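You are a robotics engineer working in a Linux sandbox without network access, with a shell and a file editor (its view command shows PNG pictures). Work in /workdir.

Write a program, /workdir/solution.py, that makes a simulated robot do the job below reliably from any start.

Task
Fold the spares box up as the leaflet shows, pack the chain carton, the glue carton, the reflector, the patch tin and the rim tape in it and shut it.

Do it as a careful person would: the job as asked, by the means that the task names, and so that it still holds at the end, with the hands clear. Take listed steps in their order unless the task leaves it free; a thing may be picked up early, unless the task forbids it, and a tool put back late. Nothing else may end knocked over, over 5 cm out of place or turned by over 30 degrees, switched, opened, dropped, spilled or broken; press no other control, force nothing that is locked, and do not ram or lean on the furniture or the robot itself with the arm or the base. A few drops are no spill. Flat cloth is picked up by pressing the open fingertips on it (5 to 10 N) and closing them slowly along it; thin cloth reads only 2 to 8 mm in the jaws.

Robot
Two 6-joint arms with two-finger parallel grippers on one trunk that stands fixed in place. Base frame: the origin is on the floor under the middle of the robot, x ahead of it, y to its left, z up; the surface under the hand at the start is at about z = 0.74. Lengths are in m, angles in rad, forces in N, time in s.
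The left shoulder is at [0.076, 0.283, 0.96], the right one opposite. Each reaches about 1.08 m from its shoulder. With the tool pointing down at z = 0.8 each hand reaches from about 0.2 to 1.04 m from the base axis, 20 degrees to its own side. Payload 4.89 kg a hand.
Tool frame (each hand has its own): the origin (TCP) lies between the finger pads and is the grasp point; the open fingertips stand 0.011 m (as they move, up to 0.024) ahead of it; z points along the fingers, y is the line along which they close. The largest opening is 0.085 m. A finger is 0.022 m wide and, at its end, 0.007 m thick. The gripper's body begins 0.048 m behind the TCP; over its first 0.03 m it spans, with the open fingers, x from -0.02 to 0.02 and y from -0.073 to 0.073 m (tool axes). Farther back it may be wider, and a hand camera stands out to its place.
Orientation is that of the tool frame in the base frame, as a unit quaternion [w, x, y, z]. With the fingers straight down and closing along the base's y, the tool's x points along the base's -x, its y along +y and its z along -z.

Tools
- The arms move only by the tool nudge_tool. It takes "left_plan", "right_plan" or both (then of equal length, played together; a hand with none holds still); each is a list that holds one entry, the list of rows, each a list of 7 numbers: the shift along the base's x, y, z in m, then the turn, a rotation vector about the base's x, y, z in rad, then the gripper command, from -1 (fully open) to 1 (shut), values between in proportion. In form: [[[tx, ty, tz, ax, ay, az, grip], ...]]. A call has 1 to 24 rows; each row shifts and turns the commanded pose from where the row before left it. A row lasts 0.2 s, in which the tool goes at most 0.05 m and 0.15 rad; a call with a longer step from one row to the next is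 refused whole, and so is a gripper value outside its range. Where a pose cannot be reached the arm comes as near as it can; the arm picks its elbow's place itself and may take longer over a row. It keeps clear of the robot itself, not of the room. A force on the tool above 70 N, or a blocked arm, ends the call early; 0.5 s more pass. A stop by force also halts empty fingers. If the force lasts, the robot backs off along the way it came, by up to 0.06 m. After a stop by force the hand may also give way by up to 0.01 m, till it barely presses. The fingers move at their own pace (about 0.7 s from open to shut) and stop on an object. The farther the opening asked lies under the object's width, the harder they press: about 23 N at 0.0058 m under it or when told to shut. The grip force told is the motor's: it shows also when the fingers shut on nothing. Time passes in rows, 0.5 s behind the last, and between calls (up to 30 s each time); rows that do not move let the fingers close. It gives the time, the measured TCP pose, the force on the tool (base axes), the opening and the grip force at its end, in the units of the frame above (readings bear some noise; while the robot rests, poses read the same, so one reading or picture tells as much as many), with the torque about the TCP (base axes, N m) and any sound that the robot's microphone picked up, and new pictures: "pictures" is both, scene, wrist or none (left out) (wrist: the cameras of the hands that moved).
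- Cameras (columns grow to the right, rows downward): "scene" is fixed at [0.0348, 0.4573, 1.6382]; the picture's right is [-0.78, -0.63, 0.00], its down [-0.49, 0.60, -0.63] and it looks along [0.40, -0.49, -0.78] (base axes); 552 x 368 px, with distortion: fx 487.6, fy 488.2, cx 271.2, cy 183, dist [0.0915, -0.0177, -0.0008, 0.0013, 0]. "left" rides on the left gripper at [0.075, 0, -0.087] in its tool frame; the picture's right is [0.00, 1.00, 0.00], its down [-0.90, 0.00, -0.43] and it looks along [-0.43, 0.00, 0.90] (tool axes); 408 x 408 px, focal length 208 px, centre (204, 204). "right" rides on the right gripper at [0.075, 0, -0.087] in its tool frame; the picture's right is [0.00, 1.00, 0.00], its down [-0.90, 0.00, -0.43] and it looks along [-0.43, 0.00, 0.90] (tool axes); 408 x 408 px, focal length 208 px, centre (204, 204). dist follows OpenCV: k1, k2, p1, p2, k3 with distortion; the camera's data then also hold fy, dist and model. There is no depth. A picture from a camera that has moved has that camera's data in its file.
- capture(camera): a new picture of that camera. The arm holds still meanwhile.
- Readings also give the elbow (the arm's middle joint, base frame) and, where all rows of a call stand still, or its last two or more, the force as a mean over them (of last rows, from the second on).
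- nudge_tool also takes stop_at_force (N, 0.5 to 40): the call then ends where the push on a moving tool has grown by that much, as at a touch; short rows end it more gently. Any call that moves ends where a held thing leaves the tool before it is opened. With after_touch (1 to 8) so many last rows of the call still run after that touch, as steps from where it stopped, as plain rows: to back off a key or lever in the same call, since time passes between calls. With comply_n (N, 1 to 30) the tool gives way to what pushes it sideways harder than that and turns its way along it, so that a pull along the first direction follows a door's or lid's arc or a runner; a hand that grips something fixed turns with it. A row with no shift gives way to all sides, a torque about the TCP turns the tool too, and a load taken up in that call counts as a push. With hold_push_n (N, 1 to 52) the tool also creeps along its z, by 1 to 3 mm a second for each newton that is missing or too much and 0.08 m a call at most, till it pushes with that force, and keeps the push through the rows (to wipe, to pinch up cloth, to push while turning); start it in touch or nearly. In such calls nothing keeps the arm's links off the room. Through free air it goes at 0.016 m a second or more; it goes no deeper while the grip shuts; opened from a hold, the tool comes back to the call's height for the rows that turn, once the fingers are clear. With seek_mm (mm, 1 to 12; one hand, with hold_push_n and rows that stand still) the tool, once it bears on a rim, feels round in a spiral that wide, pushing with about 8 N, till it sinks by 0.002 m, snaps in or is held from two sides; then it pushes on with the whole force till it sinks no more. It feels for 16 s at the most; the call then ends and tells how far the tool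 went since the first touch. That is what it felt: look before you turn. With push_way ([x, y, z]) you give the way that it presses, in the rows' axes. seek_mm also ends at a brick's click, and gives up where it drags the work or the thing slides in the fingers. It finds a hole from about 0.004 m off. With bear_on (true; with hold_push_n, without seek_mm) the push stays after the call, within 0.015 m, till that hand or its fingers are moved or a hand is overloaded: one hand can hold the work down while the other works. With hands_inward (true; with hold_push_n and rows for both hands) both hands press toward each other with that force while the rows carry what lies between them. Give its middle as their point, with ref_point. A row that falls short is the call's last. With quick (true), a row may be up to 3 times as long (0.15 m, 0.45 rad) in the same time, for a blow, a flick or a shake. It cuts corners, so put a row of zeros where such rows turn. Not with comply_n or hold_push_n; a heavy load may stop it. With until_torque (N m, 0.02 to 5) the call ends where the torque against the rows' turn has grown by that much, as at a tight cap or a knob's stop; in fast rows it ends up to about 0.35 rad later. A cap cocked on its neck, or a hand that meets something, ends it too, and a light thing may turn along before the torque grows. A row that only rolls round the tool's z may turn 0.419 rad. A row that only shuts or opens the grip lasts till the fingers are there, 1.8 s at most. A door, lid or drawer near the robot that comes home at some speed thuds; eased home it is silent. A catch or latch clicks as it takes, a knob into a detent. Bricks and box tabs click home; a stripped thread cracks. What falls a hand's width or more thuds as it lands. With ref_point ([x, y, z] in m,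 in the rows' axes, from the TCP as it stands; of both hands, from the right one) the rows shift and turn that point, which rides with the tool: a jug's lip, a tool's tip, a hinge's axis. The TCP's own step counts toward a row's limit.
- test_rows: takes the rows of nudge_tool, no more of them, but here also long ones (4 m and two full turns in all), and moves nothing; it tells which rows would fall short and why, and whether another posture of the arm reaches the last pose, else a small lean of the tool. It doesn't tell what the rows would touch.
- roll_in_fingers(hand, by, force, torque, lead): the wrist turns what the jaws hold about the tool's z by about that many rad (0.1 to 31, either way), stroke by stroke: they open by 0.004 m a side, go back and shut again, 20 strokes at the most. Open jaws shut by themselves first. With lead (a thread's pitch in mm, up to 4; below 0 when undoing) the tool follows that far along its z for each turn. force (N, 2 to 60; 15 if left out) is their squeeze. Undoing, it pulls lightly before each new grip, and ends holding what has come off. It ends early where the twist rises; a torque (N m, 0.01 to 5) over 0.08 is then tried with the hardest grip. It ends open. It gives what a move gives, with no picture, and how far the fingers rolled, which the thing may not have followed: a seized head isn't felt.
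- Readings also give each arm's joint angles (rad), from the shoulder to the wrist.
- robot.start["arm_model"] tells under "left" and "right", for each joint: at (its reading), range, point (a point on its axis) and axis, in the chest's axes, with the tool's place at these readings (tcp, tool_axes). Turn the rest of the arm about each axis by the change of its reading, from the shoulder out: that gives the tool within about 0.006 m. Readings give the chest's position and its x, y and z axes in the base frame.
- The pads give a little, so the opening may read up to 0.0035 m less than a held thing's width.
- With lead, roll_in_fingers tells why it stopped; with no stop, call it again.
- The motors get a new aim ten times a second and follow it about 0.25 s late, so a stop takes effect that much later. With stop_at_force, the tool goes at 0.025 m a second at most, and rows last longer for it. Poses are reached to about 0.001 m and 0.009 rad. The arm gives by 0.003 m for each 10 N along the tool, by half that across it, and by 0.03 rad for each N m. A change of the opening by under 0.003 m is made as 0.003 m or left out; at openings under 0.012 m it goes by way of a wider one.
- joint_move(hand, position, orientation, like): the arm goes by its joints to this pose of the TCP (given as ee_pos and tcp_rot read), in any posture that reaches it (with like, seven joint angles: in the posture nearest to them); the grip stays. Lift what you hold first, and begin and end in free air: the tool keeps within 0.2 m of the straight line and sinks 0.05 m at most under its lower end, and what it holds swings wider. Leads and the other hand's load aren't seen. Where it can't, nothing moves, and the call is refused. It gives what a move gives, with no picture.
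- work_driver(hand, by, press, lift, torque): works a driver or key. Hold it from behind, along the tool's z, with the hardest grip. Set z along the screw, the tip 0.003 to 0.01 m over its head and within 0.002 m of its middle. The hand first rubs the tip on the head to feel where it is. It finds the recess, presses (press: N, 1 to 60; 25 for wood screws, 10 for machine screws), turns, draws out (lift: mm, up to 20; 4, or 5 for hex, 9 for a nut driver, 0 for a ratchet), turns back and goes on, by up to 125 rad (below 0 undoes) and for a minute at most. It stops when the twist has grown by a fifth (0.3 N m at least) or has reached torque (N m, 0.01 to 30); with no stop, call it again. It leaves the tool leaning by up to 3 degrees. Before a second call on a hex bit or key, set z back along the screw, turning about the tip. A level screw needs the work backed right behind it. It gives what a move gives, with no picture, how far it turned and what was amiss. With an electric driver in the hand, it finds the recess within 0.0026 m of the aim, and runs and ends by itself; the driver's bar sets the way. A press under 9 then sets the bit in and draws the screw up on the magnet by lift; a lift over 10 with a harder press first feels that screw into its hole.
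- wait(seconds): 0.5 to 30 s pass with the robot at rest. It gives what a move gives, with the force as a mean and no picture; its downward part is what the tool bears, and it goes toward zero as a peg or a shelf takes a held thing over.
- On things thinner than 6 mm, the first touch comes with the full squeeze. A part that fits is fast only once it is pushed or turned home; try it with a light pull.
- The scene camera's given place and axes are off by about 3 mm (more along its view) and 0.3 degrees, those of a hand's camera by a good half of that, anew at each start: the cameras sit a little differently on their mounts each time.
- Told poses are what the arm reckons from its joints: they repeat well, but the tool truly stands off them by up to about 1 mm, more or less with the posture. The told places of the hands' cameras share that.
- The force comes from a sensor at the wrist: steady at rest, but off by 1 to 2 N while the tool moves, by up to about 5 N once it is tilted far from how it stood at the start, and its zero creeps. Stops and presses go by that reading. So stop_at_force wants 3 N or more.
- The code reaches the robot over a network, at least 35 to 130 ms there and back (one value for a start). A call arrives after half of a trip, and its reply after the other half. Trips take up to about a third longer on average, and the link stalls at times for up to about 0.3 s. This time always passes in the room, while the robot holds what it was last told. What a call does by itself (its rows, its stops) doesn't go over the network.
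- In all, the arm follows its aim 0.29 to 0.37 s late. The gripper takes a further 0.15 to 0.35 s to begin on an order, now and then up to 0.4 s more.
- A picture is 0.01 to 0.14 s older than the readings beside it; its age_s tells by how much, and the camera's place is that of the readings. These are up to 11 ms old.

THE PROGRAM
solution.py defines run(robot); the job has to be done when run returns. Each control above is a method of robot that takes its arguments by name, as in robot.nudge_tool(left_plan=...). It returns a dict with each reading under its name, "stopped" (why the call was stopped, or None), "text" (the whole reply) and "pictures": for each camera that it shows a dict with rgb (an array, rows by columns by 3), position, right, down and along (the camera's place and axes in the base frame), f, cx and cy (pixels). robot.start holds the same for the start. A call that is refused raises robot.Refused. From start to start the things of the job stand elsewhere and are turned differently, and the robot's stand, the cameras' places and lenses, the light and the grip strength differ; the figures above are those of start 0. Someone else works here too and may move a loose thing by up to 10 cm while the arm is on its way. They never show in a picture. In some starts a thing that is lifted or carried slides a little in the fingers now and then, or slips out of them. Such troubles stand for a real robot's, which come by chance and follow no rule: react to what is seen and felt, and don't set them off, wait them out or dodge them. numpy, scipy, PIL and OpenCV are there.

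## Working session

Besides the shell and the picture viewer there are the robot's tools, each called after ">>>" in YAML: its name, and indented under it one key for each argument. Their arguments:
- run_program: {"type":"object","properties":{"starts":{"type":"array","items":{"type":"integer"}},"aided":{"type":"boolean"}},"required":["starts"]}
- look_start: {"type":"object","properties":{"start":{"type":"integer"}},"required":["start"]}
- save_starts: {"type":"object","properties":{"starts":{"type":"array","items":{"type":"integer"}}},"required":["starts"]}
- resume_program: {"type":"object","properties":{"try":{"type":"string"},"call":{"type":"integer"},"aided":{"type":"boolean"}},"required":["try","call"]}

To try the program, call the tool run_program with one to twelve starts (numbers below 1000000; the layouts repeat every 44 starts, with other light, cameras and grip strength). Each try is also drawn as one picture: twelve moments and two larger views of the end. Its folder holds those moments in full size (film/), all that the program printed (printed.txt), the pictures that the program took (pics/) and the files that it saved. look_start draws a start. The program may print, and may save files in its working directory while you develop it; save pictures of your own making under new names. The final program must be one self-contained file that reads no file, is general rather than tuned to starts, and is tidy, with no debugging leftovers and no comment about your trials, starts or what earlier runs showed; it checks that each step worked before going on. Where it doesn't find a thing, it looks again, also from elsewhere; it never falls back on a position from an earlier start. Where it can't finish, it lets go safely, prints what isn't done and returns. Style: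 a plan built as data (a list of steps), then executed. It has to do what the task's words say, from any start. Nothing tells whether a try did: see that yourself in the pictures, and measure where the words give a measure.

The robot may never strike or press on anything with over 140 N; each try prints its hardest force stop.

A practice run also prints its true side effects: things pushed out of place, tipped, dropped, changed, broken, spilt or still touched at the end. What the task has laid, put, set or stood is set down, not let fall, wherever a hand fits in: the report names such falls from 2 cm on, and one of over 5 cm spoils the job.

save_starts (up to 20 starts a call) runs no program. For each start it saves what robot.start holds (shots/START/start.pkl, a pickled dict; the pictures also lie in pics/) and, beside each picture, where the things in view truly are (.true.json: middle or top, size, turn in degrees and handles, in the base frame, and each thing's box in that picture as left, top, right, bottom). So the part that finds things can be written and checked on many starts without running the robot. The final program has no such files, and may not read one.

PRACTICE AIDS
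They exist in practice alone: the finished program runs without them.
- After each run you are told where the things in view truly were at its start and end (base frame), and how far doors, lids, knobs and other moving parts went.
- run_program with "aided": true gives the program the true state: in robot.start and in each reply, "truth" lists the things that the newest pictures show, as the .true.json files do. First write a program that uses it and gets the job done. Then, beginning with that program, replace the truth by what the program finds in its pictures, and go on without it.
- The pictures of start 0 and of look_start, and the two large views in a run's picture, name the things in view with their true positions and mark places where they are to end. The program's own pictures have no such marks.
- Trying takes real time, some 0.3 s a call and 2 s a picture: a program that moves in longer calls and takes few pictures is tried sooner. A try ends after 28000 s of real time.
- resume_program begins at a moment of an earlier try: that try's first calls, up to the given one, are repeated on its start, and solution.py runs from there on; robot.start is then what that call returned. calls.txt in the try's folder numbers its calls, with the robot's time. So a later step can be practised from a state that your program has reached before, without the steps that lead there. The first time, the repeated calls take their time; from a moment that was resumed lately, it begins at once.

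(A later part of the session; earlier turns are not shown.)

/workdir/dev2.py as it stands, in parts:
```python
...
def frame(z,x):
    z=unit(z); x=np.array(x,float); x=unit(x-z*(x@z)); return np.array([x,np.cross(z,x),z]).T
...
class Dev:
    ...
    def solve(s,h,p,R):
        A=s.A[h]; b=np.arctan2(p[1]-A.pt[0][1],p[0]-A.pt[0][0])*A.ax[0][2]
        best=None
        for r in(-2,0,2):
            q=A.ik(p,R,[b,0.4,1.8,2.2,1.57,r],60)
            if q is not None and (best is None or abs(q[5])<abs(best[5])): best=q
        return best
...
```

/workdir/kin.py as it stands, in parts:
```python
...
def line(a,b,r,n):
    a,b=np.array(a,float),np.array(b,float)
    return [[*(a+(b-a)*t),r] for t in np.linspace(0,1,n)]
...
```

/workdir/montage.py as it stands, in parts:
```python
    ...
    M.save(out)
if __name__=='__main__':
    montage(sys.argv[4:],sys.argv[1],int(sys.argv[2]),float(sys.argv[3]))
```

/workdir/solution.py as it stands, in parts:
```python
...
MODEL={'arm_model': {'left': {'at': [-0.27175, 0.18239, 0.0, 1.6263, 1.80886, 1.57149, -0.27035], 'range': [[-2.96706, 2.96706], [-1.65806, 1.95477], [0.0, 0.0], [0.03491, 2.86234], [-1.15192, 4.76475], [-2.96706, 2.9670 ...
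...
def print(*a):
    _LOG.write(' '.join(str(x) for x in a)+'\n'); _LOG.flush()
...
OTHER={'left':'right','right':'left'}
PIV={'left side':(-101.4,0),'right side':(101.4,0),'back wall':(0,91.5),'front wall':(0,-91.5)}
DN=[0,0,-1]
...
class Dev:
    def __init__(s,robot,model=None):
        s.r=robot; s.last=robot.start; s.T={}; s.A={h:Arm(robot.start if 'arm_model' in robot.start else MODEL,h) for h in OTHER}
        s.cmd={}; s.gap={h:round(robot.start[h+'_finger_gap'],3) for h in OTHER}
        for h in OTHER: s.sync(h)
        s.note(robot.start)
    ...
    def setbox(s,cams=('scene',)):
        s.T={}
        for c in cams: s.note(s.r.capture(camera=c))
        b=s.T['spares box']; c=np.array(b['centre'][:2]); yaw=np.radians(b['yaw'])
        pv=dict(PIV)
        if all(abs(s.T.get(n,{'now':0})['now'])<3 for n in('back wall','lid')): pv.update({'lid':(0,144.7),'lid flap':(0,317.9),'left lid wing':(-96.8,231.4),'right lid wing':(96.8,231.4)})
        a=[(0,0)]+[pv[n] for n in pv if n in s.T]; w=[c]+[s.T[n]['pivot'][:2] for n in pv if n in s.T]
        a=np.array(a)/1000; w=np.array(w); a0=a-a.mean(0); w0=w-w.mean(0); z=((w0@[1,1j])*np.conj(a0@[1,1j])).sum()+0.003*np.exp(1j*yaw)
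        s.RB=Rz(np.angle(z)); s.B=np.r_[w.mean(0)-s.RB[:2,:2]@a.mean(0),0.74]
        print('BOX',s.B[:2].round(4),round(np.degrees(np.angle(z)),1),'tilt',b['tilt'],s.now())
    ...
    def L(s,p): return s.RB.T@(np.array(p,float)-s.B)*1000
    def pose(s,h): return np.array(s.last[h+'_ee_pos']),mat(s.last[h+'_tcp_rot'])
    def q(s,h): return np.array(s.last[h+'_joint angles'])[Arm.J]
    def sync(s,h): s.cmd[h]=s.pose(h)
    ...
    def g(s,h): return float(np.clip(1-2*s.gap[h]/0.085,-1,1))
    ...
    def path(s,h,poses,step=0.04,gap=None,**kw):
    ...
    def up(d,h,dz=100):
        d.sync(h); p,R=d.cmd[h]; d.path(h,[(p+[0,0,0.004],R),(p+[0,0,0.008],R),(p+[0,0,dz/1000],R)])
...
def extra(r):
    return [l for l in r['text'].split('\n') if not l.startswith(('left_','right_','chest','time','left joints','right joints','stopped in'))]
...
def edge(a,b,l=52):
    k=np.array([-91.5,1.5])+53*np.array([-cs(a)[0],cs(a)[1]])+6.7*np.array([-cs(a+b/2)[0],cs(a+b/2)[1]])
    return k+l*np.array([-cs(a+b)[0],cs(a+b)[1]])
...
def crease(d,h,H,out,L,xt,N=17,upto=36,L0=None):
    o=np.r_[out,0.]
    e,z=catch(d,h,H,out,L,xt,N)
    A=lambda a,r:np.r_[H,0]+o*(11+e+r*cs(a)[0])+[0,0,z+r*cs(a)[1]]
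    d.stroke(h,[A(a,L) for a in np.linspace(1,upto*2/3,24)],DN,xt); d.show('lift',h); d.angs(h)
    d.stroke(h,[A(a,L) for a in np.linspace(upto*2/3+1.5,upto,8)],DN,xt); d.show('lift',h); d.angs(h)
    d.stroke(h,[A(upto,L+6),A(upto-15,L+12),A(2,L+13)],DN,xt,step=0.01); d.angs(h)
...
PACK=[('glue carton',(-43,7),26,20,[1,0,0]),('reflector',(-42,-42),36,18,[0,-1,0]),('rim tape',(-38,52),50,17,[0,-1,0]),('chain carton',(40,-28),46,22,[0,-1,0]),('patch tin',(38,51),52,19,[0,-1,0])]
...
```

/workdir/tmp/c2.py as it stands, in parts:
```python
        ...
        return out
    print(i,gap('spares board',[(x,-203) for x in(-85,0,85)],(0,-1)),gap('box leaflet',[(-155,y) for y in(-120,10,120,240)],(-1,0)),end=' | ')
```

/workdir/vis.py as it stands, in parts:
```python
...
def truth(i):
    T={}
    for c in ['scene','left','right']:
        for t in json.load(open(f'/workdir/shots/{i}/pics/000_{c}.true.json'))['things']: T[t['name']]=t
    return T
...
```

```bash
mkdir -p /workdir/src && cd /workdir/src && cat > a_base.py <<'E'
"""Folds the spares box as its leaflet shows, packs the five spares and shuts it.

Work is laid out in the box's own frame, in mm and degrees: the origin lies on the table
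under the middle of the floor, +X points to the side nearest the robot, +Y to the lid.
Card springs back, so every crease is bent well past the angle at which it has to rest.
"""
from collections import namedtuple

import cv2
import numpy as np
from scipy.spatial.transform import Rotation

TABLE = 0.74
X, Y, Z = np.eye(3)

# The blank: where its creases lie and how wide its panels are.
CARD = 3.0
SIDE, EAR, FRONT, KNEE, BACK, WING = 101.4, 88.3, -91.5, -148.0, 91.6, 96.8
WALL, WALL_TOP, LID = 53.1, 6.7, 173.2

# Half the width of a fingertip.
FINGER = 11.0

Spot = namedtuple('Spot', 'tip along camera')
Spot.__doc__ = 'A hand pose: its fingertips, the way they point and the side of its camera.'


class Failed(Exception):
    """A step did not work."""


def unit(v):
    return np.asarray(v, float) / np.linalg.norm(v)


def cos_sin(degrees):
    return np.cos(np.radians(degrees)), np.sin(np.radians(degrees))


def turn(axis, angle):
    """The rotation matrix about a unit axis by an angle in rad."""
    k = np.array([[0, -axis[2], axis[1]], [axis[2], 0, -axis[0]], [-axis[1], axis[0], 0]])
    return np.eye(3) + np.sin(angle) * k + (1 - np.cos(angle)) * k @ k


def rotation_vector(matrix):
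    return Rotation.from_matrix(matrix).as_rotvec()


def span(first, last, step):
    """Evenly spaced values from first to last, at most step apart."""
    return np.linspace(first, last, int(np.ceil(abs(last - first) / step)) + 1)


def upright(x, y, z, camera=X):
    return Spot(np.array([x, y, z], float), -Z, camera)


def raised(spot, z):
    return spot._replace(tip=np.array([spot.tip[0], spot.tip[1], z]))


class Frame:
    """A frame on the table top: x and y in m and yaw in rad in the base frame, mm inside."""

    def __init__(self, x, y, yaw):
        self.place = np.array([x, y, yaw], float)
        self.origin = np.array([x, y, TABLE])
        self.axes = turn(Z, yaw)

    def to_base(self, points):
        return self.origin + np.asarray(points, float) @ self.axes.T / 1000

    def to_local(self, points):
        return (np.asarray(points, float) - self.origin) @ self.axes * 1000

    def shifted(self, x, y, degrees=0.0):
        return Frame(*self.to_base([x, y, 0])[:2], self.place[2] + np.radians(degrees))

    def distance(self, other):
        """About how far, in mm, a point of the box lies apart in the two frames."""
        points = 100 * np.array([X, -X, Y, -Y])
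        return 1000 * np.linalg.norm(self.to_base(points) - other.to_base(points), axis=1).max()


E
cat > b_arm.py <<'E'
# ---------------------------------------------------------------- arms

def tip_length(gap):
    """How far, in m, the fingertips stand ahead of the TCP at an opening in mm."""
    return np.interp(gap, [0, 9, 21, 42, 64, 85], [23.7, 24.6, 25.0, 23.4, 19.3, 12.8]) / 1000


def beads(first, last, radius, count):
    return [[*point, radius] for point in np.linspace(first, last, count)]


def gripper_spheres(gap):
    """The gripper and its camera as spheres in the tool frame, in m."""
    half, tip = gap / 2000, tip_length(gap)
    spheres = beads([0, 0, -0.085], [0, 0, -0.142], 0.043, 3)
    spheres += beads([-0.042, 0, -0.095], [-0.042, 0, -0.13], 0.024, 2)
    spheres += [[0.08, 0, -0.1, 0.028], [0.05, 0, -0.115, 0.015]]
    for side in (-1, 1):
        spheres += beads([0, side * (half + 0.004), tip - 0.01],
                         [0, side * (half + 0.005), tip - 0.034], 0.011, 3)
        spheres += beads([0, side * (half + 0.017), tip - 0.048],
                         [0, side * (0.052 + half / 4), -0.068 - half / 3], 0.018, 4)
    return np.array(spheres)


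def clearance(these, those):
    """The least distance in mm between two sets of spheres."""
    apart = np.linalg.norm(these[:, None, :3] - those[None, :, :3], axis=2)
    return 1000 * (apart - these[:, None, 3] - those[None, :, 3]).min()


class Arm:
    """One arm's kinematics and rough shape."""
    JOINTS = [0, 1, 3, 4, 5, 6]

    def __init__(self, model, chest):
        self.home, self.limits, point, axis = (
            np.array(model[key], float)[self.JOINTS] for key in ('at', 'range', 'point', 'axis'))
        self.point = p = point + chest
        self.axis = axis / np.linalg.norm(axis, axis=1)[:, None]
        self.tcp = np.array(model['tcp']) + chest
        self.tool = Rotation.from_matrix(np.array(model['tool_axes']).T).as_matrix()
        across = unit(p[0] - p[1])
        elbow = p[2] + across * ((p[1] - p[2]) @ across)
        wrist = p[4] + self.axis[4] * ((self.tcp - p[4]) @ self.axis[4])
        self.links = [np.array(link) for link in (
            beads(p[0] - 0.15 * Z, p[0], 0.065, 3) + beads(p[0], p[1], 0.065, 3),
            beads(p[1], elbow, 0.058, 8),
            beads(elbow, p[2], 0.06, 3) + beads(p[2], p[3], 0.043, 9),
            beads(p[3] + 0.02 * across, p[4], 0.043, 4),
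            beads(1.2 * p[4] - 0.2 * p[5], wrist, 0.043, 4)
            + beads(1.2 * wrist - 0.2 * p[5], p[5], 0.043, 4))]

    def chain(self, joints):
        """Each link's rotation and shift from where the model has it."""
        rotation, shift, links = np.eye(3), np.zeros(3), []
        for point, axis, angle in zip(self.point, self.axis, joints - self.home):
            step = turn(axis, angle)
            shift, rotation = shift + rotation @ (point - step @ point), rotation @ step
            links.append((rotation, shift))
        return links

    def forward(self, joints):
        rotation, shift = self.chain(joints)[-1]
        return rotation @ self.tcp + shift, rotation @ self.tool

    def inverse(self, pose, joints):
        """The joint angles near the given ones that reach the pose, or None."""
        for _ in range(40):
            links = self.chain(joints)
            rotation, shift = links[-1]
            tcp = rotation @ self.tcp + shift
            error = np.r_[pose[0] - tcp, 0.3 * rotation_vector(pose[1] @ (rotation @ self.tool).T)]
            if np.linalg.norm(error) < 3e-4:
                return joints
            axes = np.array([r @ a for (r, _), a in zip(links, self.axis)])
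            points = np.array([r @ p + s for (r, s), p in zip(links, self.point)])
            jacobian = np.c_[np.cross(axes, tcp - points), 0.3 * axes]
            step = np.linalg.solve(jacobian @ jacobian.T + 1e-4 * np.eye(6), jacobian @ error)
            joints = np.clip(joints + step * min(1, 0.4 / np.abs(step).max()), *self.limits.T)
        return None

    def posture(self, pose):
        """The joint angles for a pose with the elbow up and the wrist down, or None."""
        x, y, _ = pose[0] - self.point[0]
        for roll in (0, -2, 2):
            joints = self.inverse(pose, np.array(
                [np.arctan2(y, x) * self.axis[0][2], 0.4, 1.8, 2.2, 1.57, roll]))
            if joints is not None:
                return joints
        return None

    def spheres(self, joints, gap):
        tcp, tool = self.forward(joints)
        places = self.chain(joints)[:5] + [(tool, tcp)]
        return np.vstack([np.c_[link[:, :3] @ rotation.T + shift, link[:, 3]] for link, (
            rotation, shift) in zip(self.links + [gripper_spheres(gap)], places)])


class Hand:
    """Moves one hand through spots of the box's frame."""
    MARGIN = 15

    def __init__(self, rig, name):
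        self.rig, self.name = rig, name
        self.arm = Arm(rig.reading['arm_model'][name], np.array(rig.reading['chest position']))
        self.own_side = Y if name == 'right' else -Y
        self.gap = min(85, round(self.opening()))
        self.aim = self.pose()
        self.mount = np.zeros(6)
        self.held_at = None
        self.other = None

    def read(self, what):
        return np.array(self.rig.reading[f'{self.name}_{what}'], float)

    def pose(self):
        w, x, y, z = self.read('tcp_rot')
        return self.read('ee_pos'), Rotation.from_quat([x, y, z, w]).as_matrix()

    def joints(self):
        return self.read('joint angles')[Arm.JOINTS]

    def opening(self):
        return 1000 * float(self.read('finger_gap'))

    def force(self):
        return self.read('wrist_force') @ self.rig.box.axes

    def spot(self):
        tcp, tool = self.pose()
        box = self.rig.box
        return Spot(box.to_local(tcp + tool[:, 2] * tip_length(self.gap)),
                    tool[:, 2] @ box.axes, tool[:, 0] @ box.axes)

    def spheres(self):
        return self.arm.spheres(self.joints(), self.gap)

    def pose_for(self, spot, box=None):
        box = box or self.rig.box
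        along = unit(spot.along)
        side = unit(spot.camera - along * (spot.camera @ along))
        tool = box.axes @ np.array([side, np.cross(along, side), along]).T
        return box.to_base(spot.tip) - tool[:, 2] * tip_length(self.gap), tool

    def play(self, rows, **options):
        grip = 1 - 2 * self.gap / 85
        plan = [[[*map(float, row), grip] for row in rows]]
        return self.rig.call('nudge_tool', **{f'{self.name}_plan': plan}, **options)

    def follow(self, poses, step=40, guard=None):
        """Go through poses, step mm a row. With a guard in N, say whether a touch ended it."""
        rows = []
        for tcp, tool in poses:
            shift, twist = tcp - self.aim[0], rotation_vector(tool @ self.aim[1].T)
            count = int(max(1000 * np.linalg.norm(shift) / step, np.linalg.norm(twist) / 0.14)) + 1
            rows += [np.r_[shift, twist] / count] * count
            self.aim = tcp, tool
        options = {'stop_at_force': guard} if guard else {}
        for first in range(0, len(rows), 24):
            reply = self.play(rows[first:first + 24], **options)
            if reply['stopped'] or 'out of reach' in reply['text']:
                self.aim = self.pose()
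                if guard and reply['stopped']:
                    return True
                raise Failed(f'the {self.name} hand was stopped: {reply["stopped"] or "reach"}')
        return False

    def move(self, *spots, gap=None, step=40, guard=None):
        self.gap = self.gap if gap is None else gap
        return self.follow([self.pose_for(spot) for spot in spots], step, guard)

    def grip(self, gap):
        """Set the opening where the hand stands and return the opening that it reads."""
        self.gap = gap
        self.play(np.zeros((1, 6)))
        self.rig.wait(0.5)
        return self.opening()

    def rise(self, height):
        """Go straight up until the fingertips are at least that high."""
        self.aim, self.held_at = self.pose(), None
        tcp, tool = self.aim
        rise = (height - self.spot().tip[2]) / 1000
        if rise > 0.002:
            self.follow([(tcp + Z * up, tool) for up in (min(rise, 0.004), min(rise, 0.01), rise)])

    def route(self, goal, height):
        """Poses that lead to above the goal, over the box and clear of the other arm."""
        start, first = self.pose()[0], self.joints()
        over = goal[0].copy()
        over[2] = max(over[2], TABLE + height / 1000 - goal[1][2, 2] * tip_length(self.gap))
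        last = self.arm.posture((over, goal[1]))
        if last is None:
            raise Failed(f'the {self.name} hand cannot reach its work')
        others = self.other.spheres()
        needed = min([self.MARGIN] + [clearance(self.arm.spheres(joints, self.gap), others) - 2
                                      for joints in (first, last)])
        count = int(max(np.abs(last - first).max() / 0.12, np.linalg.norm(over - start) / 0.035))
        aside = self.rig.box.axes @ self.own_side
        for detour in (0 * Z, 0.06 * aside, 0.12 * aside, 0.1 * Z, 0.2 * aside, -0.15 * X):
            poses, joints = [], first
            for t in np.linspace(0, 1, count + 4)[1:]:
                tcp = start + (over - start) * t + detour * np.sin(np.pi * t)
                tcp[2] += abs(over[2] - start[2]) * t * (1 - t)
                tool = goal[1] if t == 1 else self.arm.forward(first + (last - first) * t)[1]
                joints = self.arm.inverse((tcp, tool), joints)
                if joints is None or clearance(self.arm.spheres(joints, self.gap), others) < needed:
                    break
                poses.append((tcp, tool))
            else:
                return poses
        raise Failed(f'the {self.name} hand finds no free way')

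    def travel(self, spot, gap=None, height=None):
        """Go up, across and down to a spot in free air."""
        height = height or self.rig.headroom
        self.rise(height)
        self.gap = self.gap if gap is None else gap
        self.follow(self.route(self.pose_for(spot), height))
        self.aim = self.pose()
        self.move(spot)
        self.aim = self.pose()

    def park(self):
        self.travel(Spot(380 * self.own_side + 60 * X + 220 * Z, -Z, X))

    def touch(self, spot, guard=4, step=1):
        """Feel down to a spot; return the fingertips' height at a touch, else None."""
        if not self.move(spot, step=step, guard=guard):
            return None
        return self.spot().tip[2]

    def bear(self, push=(0, 0)):
        """Press down and stay so, pushing sideways by as many N as asked."""
        excess = (self.force() - self.held_at)[:2] + push
        shift = self.rig.box.axes @ np.r_[excess / 3200, 0]
        self.play([np.r_[shift, 0, 0, 0]] + [np.zeros(6)] * 4,
                  hold_push_n=35, bear_on=True, push_way=[0, 0, -1])
        self.aim = self.pose()


class Rig:
    """The robot with its newest readings, and what is known about the box."""

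    def __init__(self, robot):
        self.robot, self.reading, self.clicks = robot, robot.start, 0
        self.box = Frame(0.45, -0.1, np.pi)
        self.folds = {}
        self.headroom = 110
        self.left, self.right = Hand(self, 'left'), Hand(self, 'right')
        self.left.other, self.right.other = self.right, self.left

    def call(self, control, **arguments):
        try:
            reply = getattr(self.robot, control)(**arguments)
        except self.robot.Refused as refusal:
            raise Failed(f'{control} was refused: {refusal}') from refusal
        if 'left_ee_pos' in reply:
            self.reading = reply
        self.clicks += sum(line.count('click') for line in reply['text'].splitlines()
                           if line.startswith('heard'))
        return reply

    def wait(self, seconds):
        self.call('wait', seconds=seconds)


E
grep -h "heard" ../runs/028_start31/log.txt | head -3; grep -h -i "SHORT\|reach" ../runs/*/log.txt | cut -c1-260 | head -5
```

```text
open l tip [ 58.6 -88.3  21.5] cmd [ 60.  -88.2  21. ] F [0.4 0.2 0.8] heard: click, click
push110 left tip [107.6  -0.1  25. ] cmd [95.7  0.  30. ] F [-0.8  0.  -0.3] t 55.7 ['left hand out of reach, approached as far as the arm can: row 1 (row 1: the arm would meet the other arm; short by 0.003 m and 0.0 rad)']
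push120 left tip [107.2  -0.4  25.2] cmd [87.2 -0.  30. ] F [-0.5  0.6  0. ] t 60.6 ['left hand out of reach, approached as far as the arm can: row 1 (row 1: the arm would meet the other arm; short by 0.004 m and 0.0 rad)']
push130 left tip [107.2  -0.4  25.3] cmd [79.6  0.  20. ] F [-0.6  0.7  0. ] t 61.7 ['left hand out of reach, approached as far as the arm can: row 1 (row 1: the arm would meet the other arm; short by 0.004 m and 0.0 rad)']
push140 left tip [107.1  -0.5  24.9] cmd [73.1 -0.  20. ] F [-0.9  0.7  0. ] t 66.6 ['left hand out of reach, approached as far as the arm can: row 1 (row 1: the arm would meet the other arm; short by 0.003 m and 0.0 rad)']
SHORT  reach, approached as far as the arm can: row 6 (row 6: joint 6 at its end (1 is at the shoulder); short by 0.016 m and 0.122 rad)
```

```bash
cd /workdir/src && cat > d_fold.py <<'E'
# ---------------------------------------------------------------- folding

class Crease(namedtuple('Crease', 'name at out width')):
    """A panel, the point of its crease where a finger works, and the way it lies out."""

    def spot(self, out, z):
        """An upright finger whose inner side is so far out from the crease."""
        camera = X if self.out[0] else self.out
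        return Spot(np.r_[self.at, z] + self.out * (out + FINGER), -Z, camera)

    def at_edge(self, angle):
        """The finger's side against the panel's free edge."""
        c, s = cos_sin(angle)
        return self.spot(self.width * c + CARD / 2 * s, max(2, self.width * s - 13))

    def on_face(self, angle, out=-13):
        """The fingertip on the panel's outer face, so far out from its free edge."""
        c, s = cos_sin(angle)
        radius = self.width + out
        return self.spot(radius * c + CARD / 2 * s, radius * s + CARD / 2 * (1 - c))


NEAR_SIDE = Crease('near side', (SIDE, 10), X, 53.5)
FAR_SIDE = Crease('far side', (-SIDE, 10), -X, 53.5)
INNER_WALL = Crease('inner wall', (0, KNEE), -Y, 55)
NEAR_WING = Crease('near wing', (WING, 255), X, 46)
FAR_WING = Crease('far wing', (-WING, 255), -X, 46)
FLAP = Crease('flap', (0, BACK + WALL + LID), Y, 44.8)


def hold(rig, name, y):
    """Pin the box to the table at a point of its middle line, leaning out of the way."""
    hand = getattr(rig, name)
    spot = Spot(np.array([0, y, 70.0]), -0.8 * hand.own_side - Z, -hand.own_side)
    lookout = y + 190 * hand.other.own_side[1]
    hand.other.rise(rig.headroom)
    look(rig, hand.other, lookout)
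    for _ in range(3):
        hand.travel(spot, gap=0)
        seen = rig.box
        if look(rig, hand.other).distance(seen) > 8:
            continue
        height = hand.touch(raised(spot, 0), guard=5, step=3)
        if height is not None and height < 16:
            rig.wait(0.5)
            hand.held_at = hand.force()
            hand.bear()
            hand.bear()
            if look(rig, hand.other).distance(seen) < 15:
                return
        hand.rise(rig.headroom)
        look(rig, hand.other, lookout)
    raise Failed('the box cannot be held down')


def catch_edge(hand, crease, force, lift):
    """Press a fingertip on a flat panel's cut edge; return the give, height and zero force."""
    outside = crease.width + 7
    hand.travel(crease.spot(outside, 6), gap=0)
    table = hand.touch(crease.spot(outside, -1.5))
    if table is not None and table > 2:
        raise Failed(f'something lies beside the {crease.name}')
    z = (0.2 if table is None else table + 0.1) + lift
    hand.move(crease.spot(outside, z))
    hand.rig.wait(0.5)
    zero, give = hand.force(), 0.0
    while give < 16:
        hand.move(crease.spot(crease.width - give, z), step=2)
        missing = force - (hand.force() - zero) @ crease.out
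        if missing < 1.2:
            return give, z, zero
        give += min(missing / 2.8, 3)
    return None


def break_crease(hand, crease, top):
    """Lift a flat panel by the friction at its edge, so that it stays a little raised."""
    for force, lift in ((17, 0), (20, 0), (20, 0.7), (22, -0.3)):
        hand.other.bear(5 * crease.out[:2])
        caught = catch_edge(hand, crease, force, lift)
        if caught:
            give, z, zero = caught

            def arc(angle, extra=0):
                c, s = cos_sin(angle)
                radius = crease.width + extra
                return crease.spot(radius * c - give, z + radius * s)

            hand.move(*map(arc, np.linspace(1, 0.66 * top, 24)))
            engaged = (hand.force() - zero) @ crease.out > 5
            hand.move(*map(arc, np.linspace(0.7 * top, top, 8)))
            if engaged:
                hand.move(arc(top, 6), arc(top - 15, 13), arc(2, 14), step=10)
                return
        hand.rise(hand.rig.headroom)
        look(hand.rig, hand, hand.other.spot().tip[1] + 190 * hand.own_side[1])
    raise Failed(f'the {crease.name} does not come off the table')


def overbend(hand, crease, top, seconds):
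    """Fold a raised panel far over, hold it there and ease it back."""
    hand.move(*map(crease.at_edge, span(14, 90, 7)), step=5)
    hand.move(*map(crease.on_face, span(95, top, 4.5)))
    hand.rig.wait(seconds)
    hand.move(*map(crease.on_face, span(top, 72, 8)), crease.on_face(70, 0), crease.on_face(70, 25))


def fold_up(rig, name, crease, top, seconds):
    """Fold a panel until it stands upright by itself."""
    hand = getattr(rig, name)
    if rig.folds.get(crease.name, 0) < 10:
        break_crease(hand, crease, 43)
    else:
        hand.travel(crease.spot(crease.width + 8, 2), gap=0)
    overbend(hand, crease, top, seconds)
    rig.folds[crease.name] = 90


def fold_ear(rig, name, side, end):
    """Swing an ear in with a leaning finger, low down so that its side wall stays up."""
    hand = getattr(rig, name)
    sx, sy = {'near': 1, 'far': -1}[side], {'back': 1, 'front': -1}[end]

    def spot(angle, z=9.5):
        c, s = cos_sin(angle)
        normal, along = np.array([sx * c, sy * s, 0]), np.array([-sx * s, sy * c, 0])
        lean = np.interp(angle, [0, 45, 90, 135, 165], [15, 24, 18, 22, 12])
        tip = np.array([sx * SIDE, sy * EAR, z]) + 46 * along + 15 * normal
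        return Spot(tip, -Z - np.tan(np.radians(lean)) * normal, X)

    hand.other.bear()
    hand.travel(spot(-65), gap=0)
    hand.move(*map(spot, span(-55, 165, 6)), step=8)
    rig.wait(1.5)
    hand.move(*map(spot, span(165, 80, 8)), spot(78, 30), spot(78, 70), step=10)
    rig.folds[f'{side} {end} ear'] = 90


def curl_front(rig):
    """Raise the front wall with the wall top and the inner wall curled over it."""
    hand = rig.left

    def spot(y, z):
        return upright(0, y - FINGER, z, -Y)

    def on_inner_wall(wall, bend):
        def way(angle):
            return np.array(cos_sin(angle)) * [-1, 1]

        return spot(*(np.array([FRONT, CARD / 2]) + WALL * way(wall) + 33 * way(wall + bend)
                      + WALL_TOP * way(wall + bend / 2) + CARD / 2 * way(wall + bend - 90)))

    break_crease(hand, INNER_WALL, 36)
    hand.move(*(spot(y, z) for y, z in ((-203, 2), (-201, 6), (-197, 14), (-191, 22), (-182, 30),
                                        (-170, 36), (-160, 39), (-150, 41))), step=3)
    hand.move(*(on_inner_wall(wall, 88 + wall / 4) for wall in span(6, 75, 3)), step=4)
    rig.wait(1)
    hand.move(*(on_inner_wall(*angles) for angles in ((60, 85), (45, 65), (30, 50), (22, 40))),
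              step=8)
    rig.folds.update({'front wall': 40, 'wall top': 8, 'inner wall': 43})


def lock_front(rig):
    """Pinch the inner wall down over the ears, and press on the wall top till its tabs click."""
    hand, helper, x = rig.left, rig.right, 60

    def jaws(y, z, lean, gap):
        """Jaws across the wall, the outer finger's tip at y and z."""
        c, s = cos_sin(lean)
        return Spot(np.array([x, y + gap / 2 * c, z + gap / 2 * s]), s * Y - c * Z, X)

    def outside(angle):
        c, s = cos_sin(angle)
        return FRONT - 45 * c - CARD / 2 * s, 45 * s + CARD / 2 * (1 - c)

    hand.travel(jaws(-190, 56, 50, 85), gap=85, height=140)
    hand.move(jaws(-152, 24, 50, 85), step=20)
    hand.move(*(jaws(*outside(angle), 50 + (angle - 35) / 5.3, 85) for angle in span(35, 88, 6)),
              step=8)
    for gap in (66, 46):
        hand.move(jaws(*outside(88), 60, gap), gap=gap, step=4)
    hand.move(*(jaws(*outside(88), lean, 44) for lean in span(50, 0, 10)), gap=44)
    for gap, z in ((33, 36), (23, 27), (13, 22)):
        hand.move(jaws(-93.5, z, 0, gap), gap=gap, step=4)
    hand.move(upright(x, -88.4, 21), gap=5)
    rig.wait(0.5)
    if not 6 < hand.opening() < 13:
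        raise Failed('the inner wall is not folded down')
    above = Spot(np.array([-70, -86, 72.0]), 0.47 * X - Z, Y)
    helper.travel(above, height=90)
    rig.clicks = 0
    for depth, gap in ((46, 13), (44, 20), (43, 25)):
        helper.move(raised(above, depth), step=2)
        hand.grip(gap)
        if rig.clicks >= 2:
            break
        hand.grip(5)
    hand.grip(25)
    helper.rise(rig.headroom)
    hand.rise(rig.headroom)
    if rig.clicks < 2:
        raise Failed('the tabs did not click into their slots')
    rig.folds.update({'front wall': 90, 'wall top': 86, 'inner wall': 93})


def raise_back(rig):
    """Swing the back wall upright by the lid's end, and let it sink back as far as it will."""
    hand = rig.right

    def spot(angle, radius=264):
        c, s = cos_sin(angle)
        return upright(0, BACK + radius * c + FINGER, radius * s - 11.5, Y)

    break_crease(hand, FLAP, 43)
    hand.move(*map(FLAP.at_edge, span(14, 35, 5)), step=4)
    hand.move(*map(spot, span(6, 101, 2.5)), step=12)
    rig.wait(2)
    note(rig, 'back up', hand, rig.left)
    hand.move(*map(spot, span(101, 20, 3)), spot(18, 280), step=15)
    rig.folds.update({'back wall': 15, 'flap': 28})
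    rig.headroom = 170


def on_lid(wall, lid, x=-40):
    """A leaning finger on the lid's outer face, at these angles of the two creases."""
    c, s = cos_sin(wall + lid)
    y, z = np.array([BACK, CARD / 2]) + WALL * np.array(cos_sin(wall)) + [
        150 * c + CARD / 2 * s, 150 * s - CARD / 2 * c]
    c, s = cos_sin(np.interp(wall + lid, [20, 60, 90, 180], [55, 45, 35, 12]))
    return Spot(np.array([x, y + FINGER * c, z - FINGER * s]), -s * Y - c * Z, Y)


def shut_lid(rig):
    """Swing the lid over with one hand while the other steers the flap in behind the front."""
    hand, guide = rig.right, rig.left

    def at_flap(y):
        return Spot(np.array([45, y, 72.0]), 1.4 * Y - Z, X)

    guide.travel(at_flap(-125), gap=0)
    look(rig, hand, 200)
    first = on_lid(17, 0)
    hand.travel(first._replace(tip=np.array([first.tip[0], 360, 24])), gap=0)
    hand.move(first._replace(tip=np.array([first.tip[0], 310, 24])), first, step=8)
    note(rig, 'under', hand, guide)
    hand.move(*(on_lid(0.92 * angle, 0.08 * angle) for angle in span(20, 97, 4)), step=12)
    hand.move(*(on_lid(90, lid) for lid in span(10, 73, 4)), step=12)
    note(rig, 'lid73', hand, guide)
    guide.move(at_flap(-100))
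    guide.move(at_flap(-80), step=4)
    note(rig, 'guided', hand, guide)
    hand.move(on_lid(90, 80), step=3)
    note(rig, 'lid80', hand, guide)
    guide.move(at_flap(-125))
    hand.move(on_lid(90, 88), step=3)
    hand.move(on_lid(90, 94), step=1, guard=10)
    note(rig, 'lid92', hand, guide)
    rig.wait(1)
    hand.rise(rig.headroom)
    guide.park()
    rig.folds.update({'back wall': 90, 'lid': 90})
    look(rig, hand, 0)


def make_room(rig):
    """Take the box by its near side and slide it to where the fingers fit all round it."""
    hand = rig.right
    rig.left.park()
    look(rig, hand, 100)
    goal = choose_place(rig)
    spot = upright(SIDE + 1.5, 10, 32, Y)
    hand.travel(raised(spot, 70), gap=30)
    hand.move(spot, step=5, guard=8)
    if not 1.5 < hand.grip(0) < 6:
        raise Failed('the near side is not in the fingers')
    start = rig.box.place
    hand.follow([hand.pose_for(spot, Frame(*(start + (goal.place - start) * t)))
                 for t in np.linspace(0, 1, 12)], step=8)
    rig.box = goal
    hand.grip(30)
    hand.rise(rig.headroom)


E
cat > f_plan.py <<'E'
# ---------------------------------------------------------------- the job

PLAN = [
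    ('find the blank', find_blank),
    ('hold the floor', hold, 'left', -45),
    ('fold the near side up', fold_up, 'right', NEAR_SIDE, 155, 8),
    ('slide the box clear', make_room),
    ('hold the floor', hold, 'left', -45),
    ('fold the far side up', fold_up, 'right', FAR_SIDE, 155, 8),
    ('fold the far back ear in', fold_ear, 'right', 'far', 'back'),
    ('fold the near back ear in', fold_ear, 'right', 'near', 'back'),
    ('hold the floor', hold, 'right', 60),
    ('fold the far front ear in', fold_ear, 'left', 'far', 'front'),
    ('fold the near front ear in', fold_ear, 'left', 'near', 'front'),
    ('fold the front wall up and over', curl_front),
    ('lock the inner wall', lock_front),
    ('hold the floor', hold, 'left', 30),
    ('fold the back wall up', raise_back),
    *((f'pack the {spare.name}', pack, spare) for spare in SPARES),
    ('hold the lid', hold, 'left', 200),
    ('fold the far wing', fold_up, 'right', FAR_WING, 160, 4),
    ('fold the near wing', fold_up, 'right', NEAR_WING, 160, 4),
    ('fold the flap', fold_up, 'right', FLAP, 165, 4),
    ('shut the lid', shut_lid),
]


def run(robot):
    rig = Rig(robot)
    for number, (title, action, *arguments) in enumerate(PLAN):
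        try:
            action(rig, *arguments)
        except Failed as failure:
            print(f'Stopped at "{title}": {failure}.')
            print('Not done:', '; '.join(step[0] for step in PLAN[number:]))
            return
    print('The box is folded, packed and shut.')
E
cat > c_eyes0.py <<'E'
# ---------------------------------------------------------------- aided stand-ins
PIV = {'left side': (-101.4, 0), 'right side': (101.4, 0), 'back wall': (0, 91.5), 'front wall': (0, -91.5)}
def truth_of(rig, *cams):
    T = {}
    for c in cams:
        r = rig.call('capture', camera=c)
        for t in r.get('truth', []) or []: T[t['name'].replace('spares box ', '')] = t
    return T
def frame_from(T):
    b = T['spares box']; c = np.array(b['centre'][:2]); yaw = np.radians(b['yaw']); pv = dict(PIV)
    if all(abs(T.get(n, {'now': 9})['now']) < 3 for n in ('back wall', 'lid')): pv.update({'lid': (0, 144.7), 'lid flap': (0, 317.9), 'left lid wing': (-96.8, 231.4), 'right lid wing': (96.8, 231.4)})
    a = np.array([(0, 0)] + [pv[n] for n in pv if n in T]) / 1000; w = np.array([c] + [T[n]['pivot'][:2] for n in pv if n in T])
    z = (((w - w.mean(0)) @ [1, 1j]) * np.conj((a - a.mean(0)) @ [1, 1j])).sum() + 0.003 * np.exp(1j * yaw); y = np.angle(z) % (2 * np.pi)
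    return Frame(*(w.mean(0) - turn(Z, y)[:2, :2] @ a.mean(0)), y)
def look(rig, hand, y=None):
    if y is not None: hand.travel(upright(0, y, 240), gap=0)
    T = truth_of(rig, hand.name); keep(rig, hand, T)
    if 'spares box' not in T: T.update(truth_of(rig, 'scene', hand.other.name))
    if 'spares box' in T: rig.box = frame_from(T)
    log('  look', hand.name[0], rig.box.place.round(4), angles(T))
    return rig.box
def find_blank(rig):
    rig.box = frame_from({t['name'].replace('spares box ', ''): t for t in rig.reading['truth']})
    rig.left.park()
    for hand in (rig.right, rig.left):
        hand.other.park()
        for spot in (upright(0, 80, 260), upright(0, 80, 240, hand.own_side), upright(-60, 0, 170)):
            hand.travel(spot, gap=0); keep(rig, hand, truth_of(rig, hand.name))
    rig.left.park()
def choose_place(rig): return rig.box.shifted(25, 30)
E
cat > e_pack0.py <<'E'
Spare = namedtuple('Spare', 'name size place camera')
SPARES = [Spare('glue carton', (86, 26, 20), (-43, 7), X), Spare('reflector', (64, 36, 18), (-42, -42), -Y),
          Spare('rim tape', (50, 50, 17), (-38, 52), -Y), Spare('chain carton', (90, 46, 22), (40, -28), -Y),
          Spare('patch tin', (52, 52, 19), (38, 51), -Y)]
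def pack(rig, spare):
    hand = rig.left; w = spare.size[1]
    if spare is SPARES[0]: rig.right.park()
    hand.travel(upright(-60, -380, 220), gap=60); T = truth_of(rig, 'left'); keep(rig, hand, T)
    t = T[spare.name]; c = rig.box.to_local(t['centre']); a = np.radians(t['yaw']); x = np.array([np.cos(a), np.sin(a), 0]) @ rig.box.axes
    if x @ (X - Y / 2) < 0: x = -x
    hand.travel(upright(c[0], c[1], 90, x), gap=w + 18); T = truth_of(rig, 'left'); keep(rig, hand, T)
    c = rig.box.to_local(T[spare.name]['centre'])
    hand.move(upright(c[0], c[1], 14, x)); g = hand.grip(w - 7)
    hand.travel(upright(*spare.place, 110, spare.camera), height=110); T = truth_of(rig, 'left'); keep(rig, hand, T)
    if 'spares box' in T: rig.box = frame_from(T)
    hand.move(upright(*spare.place, 16, spare.camera)); z = hand.touch(upright(*spare.place, 3, spare.camera), step=2)
    log('  set', spare.name, round(g, 1), round(hand.opening(), 1), z and round(z, 1))
    hand.grip(w + 7); hand.rise(110)


E
cat > z_dev.py <<'E'


# ================================================================ dev overlay
import pickle, traceback
_LOG = open('log.txt', 'w'); _KEPT = []
np.set_printoptions(precision=4, suppress=True, linewidth=200)
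def log(*a): _LOG.write(' '.join(str(x) for x in a) + '\n'); _LOG.flush()
_seen = {}
def angles(T):
    out = []
    for n, t in T.items():
        if 'now' in t:
            k = ''.join(w[0] for w in n.split())
            if abs(t['now'] - _seen.get(k, 0)) > 1.5: out.append(f"{k}={t['now']:.0f}"); _seen[k] = t['now']
    return ' '.join(out)
def keep(rig, hand, T):
    pic = _last['pictures'][hand.name]
    _KEPT.append(dict(step=_step[0], hand=hand.name, pic=pic, T=T, folds=dict(rig.folds), reading={k: v for k, v in rig.reading.items() if k not in ('pictures', 'truth')}))
def note(rig, tag, *hands):
    T = truth_of(rig, *[h.name for h in hands]); log('  ', tag, 'F', hands[0].force().round(0), angles(T))
_last = {}; _step = ['']; _calls = [0]
_call = Rig.call
def _logged(self, control, **a):
    r = _call(self, control, **a); _calls[0] += 1
    if control == 'capture': _last.update(r)
    for l in r['text'].splitlines():
        if l.startswith('heard') or 'out of reach' in l: log('   !', l[:200])
    if r['stopped'] and 'stop_at_force' not in a: log('   ! stop', r['stopped'][:150])
    return r
Rig.call = _logged
def run(robot):
    if 'arm_model' not in robot.start: robot.start['arm_model'] = MODEL
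    rig = Rig(robot); first = resume(rig) if 'resume' in globals() else 0
    try:
        for number, (title, action, *arguments) in enumerate(PLAN[:globals().get('LAST', 99)]):
            if number < first: continue
            _step[0] = title; log(number, title, 'call', _calls[0], 't', round(rig.reading['time']))
            action(rig, *arguments)
            if action in (fold_up, fold_ear): note(rig, 'done', getattr(rig, arguments[0]))
            if action in (curl_front, lock_front, raise_back): note(rig, 'done', rig.left, rig.right)
        log('FINISHED', 't', round(rig.reading['time']), {k: v for k, v in _seen.items()})
    except Failed as e: log('FAILED', e)
    except Exception: log(traceback.format_exc()[-700:])
    pickle.dump(_KEPT, open('kept.pkl', 'wb'))
E
cat > ../mk.sh <<'E'
cd /workdir/src; cat a_base.py b_arm.py ${EYES:-c_eyes0.py} d_fold.py ${PACK:-e_pack0.py} f_plan.py z_dev.py $1 > ../solution.py
E
cat > ../fake.py <<'E'
"""kinematic dry run of solution.py over layouts: reach, arm-arm and leaflet clearance"""
import sys, os, numpy as np, io, json
os.chdir('/workdir/tmp'); sys.path.insert(0,'/workdir')
from vis import start, truth
from scipy.spatial.transform import Rotation as Rot
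def dry(i,verbose=False):
    G={}; exec(open('/workdir/solution.py').read(),G); G['log']=lambda *a:None
    S=start(i); T=truth(i); Arm=G['Arm']; out={}; step=['']
    class R:
        Refused=KeyError
        def __init__(s):
            s.start=dict(S); s.start['truth']=list(T.values()); s.r={k:v for k,v in S.items() if k!='pictures'}
            s.A={h:Arm(S['arm_model'][h],np.array(S['chest position'])) for h in('left','right')}
            s.q={h:s.A[h].home.copy() for h in s.A}; s.P={h:s.A[h].forward(s.q[h]) for h in s.A}; s.g={h:85 for h in s.A}; s.n=0; s.put()
            s.start.update(s.r)
        def put(s):
            for h in s.A:
                p,M=s.P[h]; x,y,z,w=Rot.from_matrix(M).as_quat(); s.r[h+'_ee_pos']=p; s.r[h+'_tcp_rot']=[w,x,y,z]; s.r[h+'_joint angles']=np.insert(s.q[h],2,0); s.r[h+'_finger_gap']=s.g[h]/1000
            s.r['text']=''; s.r['stopped']=None; return dict(s.r)
        def wait(s,**k): return s.put()
        def capture(s,**k): return s.put()
        def nudge_tool(s,left_plan=None,right_plan=None,**k):
            h,o=('left','right') if left_plan else ('right','left'); s.n+=1
            oth=s.A[o].spheres(s.q[o],s.g[o])
            for row in (left_plan or right_plan)[0]:
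                p,M=s.P[h]; s.P[h]=(p+row[:3],Rot.from_rotvec(row[3:6]).as_matrix()@M); s.g[h]=(1-row[6])*42.5
                q=s.A[h].inverse(s.P[h],s.q[h])
                if q is None: raise G['Failed'](f'{h} IK q={s.q[h].round(2)}')
                s.q[h]=q; sp=s.A[h].spheres(q,s.g[h]); c=G['clearance'](sp,oth); e=out.setdefault(step[0],[999,999,0,9])
                e[0]=min(e[0],c); e[2]=max(e[2],abs(q[5])); e[3]=min(e[3],q[2])
                if leaf is not None: e[1]=min(e[1],G['clearance'](sp,leaf))
            return s.put()
    leaf=None
    if 'box leaflet' in T:
        t=T['box leaflet']; a=np.radians(t['yaw']); u=np.array([np.cos(a),np.sin(a),0]); v=np.array([-u[1],u[0],0]); c=np.r_[t['centre'][:2],0.74]
        if v@(c-np.r_[T['spares box']['centre'][:2],0.74])<0: v=-v
        leaf=np.array([[*(c+u*x+v*(-0.0965+0.11*z/0.265)+[0,0,z]),0.002] for x in np.linspace(-.21,.21,29) for z in np.linspace(0,.265,20)])
    b=T['spares box']; box=[G['Frame'](*b['centre'][:2],np.radians(b['yaw']%360))]
    def look(rig,hand,y=None):
        if y is not None: hand.travel(G['upright'](0,y,240),gap=0)
        return rig.box
    def touch(s,spot,guard=4,step=1):
        z=8.6 if guard==5 else 0 if spot.tip[2]<0 else 7; s.move(G['raised'](spot,z)); return z
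    def force(s): return np.zeros(3)
    def catch(hand,crease,force,lift):
        hand.travel(crease.spot(crease.width+7,0),gap=0); hand.move(crease.spot(crease.width-5,0)); return 3,0,-20*crease.out
    grip0=G['Hand'].grip
    def grip(s,gap): grip0(s,gap); s.rig.clicks=2; return max(gap,3)
    def tof(rig,*c): return {k.replace('spares box ',''):v for k,v in T.items() if not k.startswith('spares box')}
    G['look']=look; G['Hand'].touch=touch; G['Hand'].force=force; G['catch_edge']=catch; G['note']=lambda *a:None; G['keep']=lambda *a:None; G['truth_of']=tof; G['Hand'].grip=grip
    G['Hand'].opening=lambda s:max(9,1000*float(s.read('finger_gap')))
    r=R(); rig=G['Rig'](r); fails=[]
    for n,(title,action,*a) in enumerate(G['PLAN']):
        step[0]=n
        if title.startswith('pack') and title[9:] not in T: continue
        try: action(rig,*a)
        except G['Failed'] as e:
            fails.append(f'{n} {title}: {e}')
            for h in r.A: r.P[h]=r.A[h].forward(r.q[h])
            r.put(); rig.wait(1)
    w=lambda k,f:f(out,key=lambda n:out[n][k])
    return f"{i} calls {r.n} arm {out[w(0,min)][0]:.0f}@{w(0,min)} leaf {out[w(1,min)][1]:.0f}@{w(1,min)} roll {out[w(2,max)][2]:.2f}@{w(2,max)} elbow {out[w(3,min)][3]:.2f}@{w(3,min)} "+' | '.join(fails)[:330]
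if __name__=='__main__':
    from multiprocessing import Pool
    ids=[int(a) for a in sys.argv[1:]] or range(44)
    with Pool(os.cpu_count()) as p:
        for l in p.map(dry,ids): print(l)
E
cd /workdir
sh mk.sh; nproc; time OMP_NUM_THREADS=1 python3 fake.py 31 0
```

```text
2
31 calls 288 arm 14@5 leaf 46@5 roll 2.64@24 elbow 1.12@0 
0 calls 280 arm 14@5 leaf -9@21 roll 2.76@24 elbow 1.34@0 7 fold the near back ear in: right IK q=[0.44 0.12 2.84 3.07 1.81 0.19] | 22 fold the near wing: right IK q=[-0.6  -0.64  2.83  2.19  1.57 -0.82]
real	0m7.412s
user	0m11.472s
sys	0m1.921s
```

```bash
cd /workdir; time OMP_NUM_THREADS=1 python3 fake.py | sed 's/fold the //g; s/calls [0-9]* //; s/q=\[[^]]*\]//g; s/the \(left\|right\) hand/\1/g' | cut -c1-250
```

```text
multiprocessing.pool.RemoteTraceback: 
"""
Traceback (most recent call last):
  File "/workdir/fake.py", line 56, in dry
    try: action(rig,*a)
         ~~~~~~^^^^^^^^
  File "<string>", line 495, in fold_up
  File "<string>", line 462, in break_crease
  File "<string>", line 321, in bear
TypeError: unsupported operand type(s) for -: 'float' and 'NoneType'
"""

The above exception was the direct cause of the following exception:

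Traceback (most recent call last):
  File "/workdir/fake.py", line 67, in <module>
    for l in p.map(dry,ids): print(l)
             ~~~~~^^^^^^^^^
TypeError: unsupported operand type(s) for -: 'float' and 'NoneType'

real	1m44.812s
user	3m3.102s
sys	0m13.035s
```

```bash
cd /workdir; sed -i "s/G\['Hand'\].opening=/G['Hand'].bear=lambda *a:None; G['Hand'].opening=/" fake.py; sed -i "s/for l in p.map(dry,ids): print(l)/for l in p.imap(dry,ids): print(l,flush=True)/" fake.py; cat > fk.sh <<'E'
OMP_NUM_THREADS=1 python3 fake.py $@ | sed 's/fold the //g; s/calls [0-9]* //; s/q=\[[^]]*\]//g; s/the \(left\|right\) hand/\1/g; s/cannot reach its work/reach/g; s/\([0-9]\) [a-z][a-z ]*: /\1:/g' | cut -c1-200
E
time sh fk.sh
```

```text
0 arm 14@5 leaf -9@21 roll 2.76@24 elbow 1.34@0 7:right IK  | 22:right IK 
1 arm -75@10 leaf 9@21 roll 2.90@24 elbow 0.57@0 2:right IK  | 7:right IK 
2 arm 14@5 leaf 67@18 roll 2.74@24 elbow 0.48@0 7:right IK  | 9:left reach | 22:right IK 
3 arm 14@5 leaf 59@17 roll 2.75@24 elbow 0.62@0 7:right IK  | 9:left reach | 22:right IK 
4 arm -35@10 leaf 9@21 roll 2.79@15 elbow 0.04@20 0:left reach | 7:right IK  | 18:left IK  | 19:left IK  | 20:left IK q=[ 0.91  1.3   0.04
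5 arm -10@10 leaf 30@21 roll 2.89@24 elbow 1.06@0 7:right IK 
6 arm 4@19 leaf 23@9 roll 2.89@24 elbow 1.01@0 7:right IK  | 22:right reach
7 arm 14@5 leaf 65@5 roll 2.83@24 elbow 1.29@0 7:right IK  | 22:right IK 
8 arm 5@10 leaf 10@21 roll 2.83@24 elbow 0.50@0 7:right IK 
9 arm 14@5 leaf 102@5 roll 2.69@24 elbow 1.43@0 7:right IK  | 22:right IK 
10 arm 14@5 leaf 14@9 roll 2.88@24 elbow 0.96@0 7:right IK  | 22:right reach
11 arm 14@5 leaf -7@21 roll 2.83@24 elbow 1.38@0 7:right IK  | 22:right IK 
12 arm 14@5 leaf 12@9 roll 2.72@24 elbow 1.15@0 7:right IK  | 22:right IK 
13 arm 14@5 leaf 69@21 roll 2.78@24 elbow 0.99@0 7:right IK  | 22:right IK 
14 arm 14@5 leaf 1@5 roll 2.77@24 elbow 0.89@0 7:right IK  | 22:right IK 
15 arm 14@5 leaf 11@5 roll 2.65@24 elbow 1.16@0 22:right IK 
16 arm 14@5 leaf 31@9 roll 2.81@24 elbow 0.95@9 7:right IK  | 22:right IK 
17 arm 14@5 leaf 66@5 roll 2.61@15 elbow 0.05@24 0:left reach | 7:right IK  | 18:left IK  | 19:left IK  | 20:left IK q=[ 0.87  1.28  0.09
18 arm 14@5 leaf 999@0 roll 2.55@24 elbow 0.79@9 
19 arm 14@5 leaf 999@0 roll 2.67@8 elbow 0.05@11 0:left reach | 6:right reach | 8:left reach | 9:left reach | 10:left reach | 11 fro
20 arm -2@19 leaf 56@9 roll 2.86@24 elbow 0.59@9 7:right IK  | 14:right IK  | 22:right reach | 23:right IK 
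21 arm 14@5 leaf 72@17 roll 2.81@24 elbow 1.11@0 7:right IK  | 22:right IK 
22 arm 14@5 leaf 3@9 roll 2.84@24 elbow 1.22@9 7:right IK  | 14:right IK  | 22:right IK  | 23:right IK 
23 arm 14@5 leaf 19@17 roll 2.74@24 elbow 0.62@0 7:right IK  | 9:left reach | 22:right IK 
24 arm 14@5 leaf 25@9 roll 2.77@24 elbow 0.36@9 7:right IK  | 22:right IK 
25 arm 14@5 leaf 50@17 roll 2.87@24 elbow 0.75@9 7:right IK  | 22:right reach
26 arm 14@5 leaf 7@5 roll 2.74@24 elbow 1.03@0 7:right IK  | 22:right IK 
27 arm -32@19 leaf 28@9 roll 2.92@24 elbow 0.60@9 2:right IK  | 6:right IK  | 7:right IK  | 22:right reach
28 arm 14@5 leaf 18@5 roll 2.71@24 elbow 1.38@0 7:right IK  | 22:right IK 
29 arm 7@19 leaf 39@9 roll 2.88@24 elbow 0.96@9 7:right IK  | 22:right reach
30 arm 14@5 leaf 41@5 roll 2.57@24 elbow 1.34@12 22:right IK 
31 arm 14@5 leaf 46@5 roll 2.64@24 elbow 1.12@0 
32 arm 14@5 leaf 20@6 roll 2.82@24 elbow 1.11@0 7:right IK  | 22:right IK 
33 arm -78@23 leaf 18@17 roll 2.83@24 elbow 0.41@9 7:right IK  | 22:right IK 
34 arm -32@10 leaf 3@21 roll 2.90@24 elbow 0.92@0 2:right IK  | 3:right IK  | 7:right IK  | 22:right IK 
35 arm -1@18 leaf 999@0 roll 2.99@8 elbow 0.04@14 0:right reach | 6:right IK  | 7:right IK  | 8:right IK  | 9:left ca
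36 arm 14@5 leaf 13@9 roll 2.61@24 elbow 0.94@9 22:right IK 
37 arm -7@0 leaf 40@0 roll 2.91@24 elbow 0.95@0 2:right IK  | 3:right IK  | 7:right IK  | 22:right reach
38 arm 14@5 leaf 60@5 roll 2.84@24 elbow 1.29@0 7:right IK  | 19:left IK  | 22:right IK 
39 arm 14@5 leaf 17@5 roll 2.65@24 elbow 0.99@0 
40 arm 14@5 leaf 999@0 roll 2.31@15 elbow 0.05@19 0:left reach | 9:left reach | 18:left IK  | 19:left IK  | 20:left IK q=[ 0.82  1.34  0.05  1.39  1.57 
41 arm 14@5 leaf 23@5 roll 2.78@24 elbow 0.07@18 0:left reach | 7:right IK  | 9:left reach
42 arm 14@5 leaf 2@5 roll 2.80@24 elbow 0.85@0 7:right IK 
43 arm 14@5 leaf 47@9 roll 2.79@24 elbow 1.20@9 7:right IK  | 22:right IK 
real	1m49.656s
user	3m19.491s
sys	0m13.234s
```

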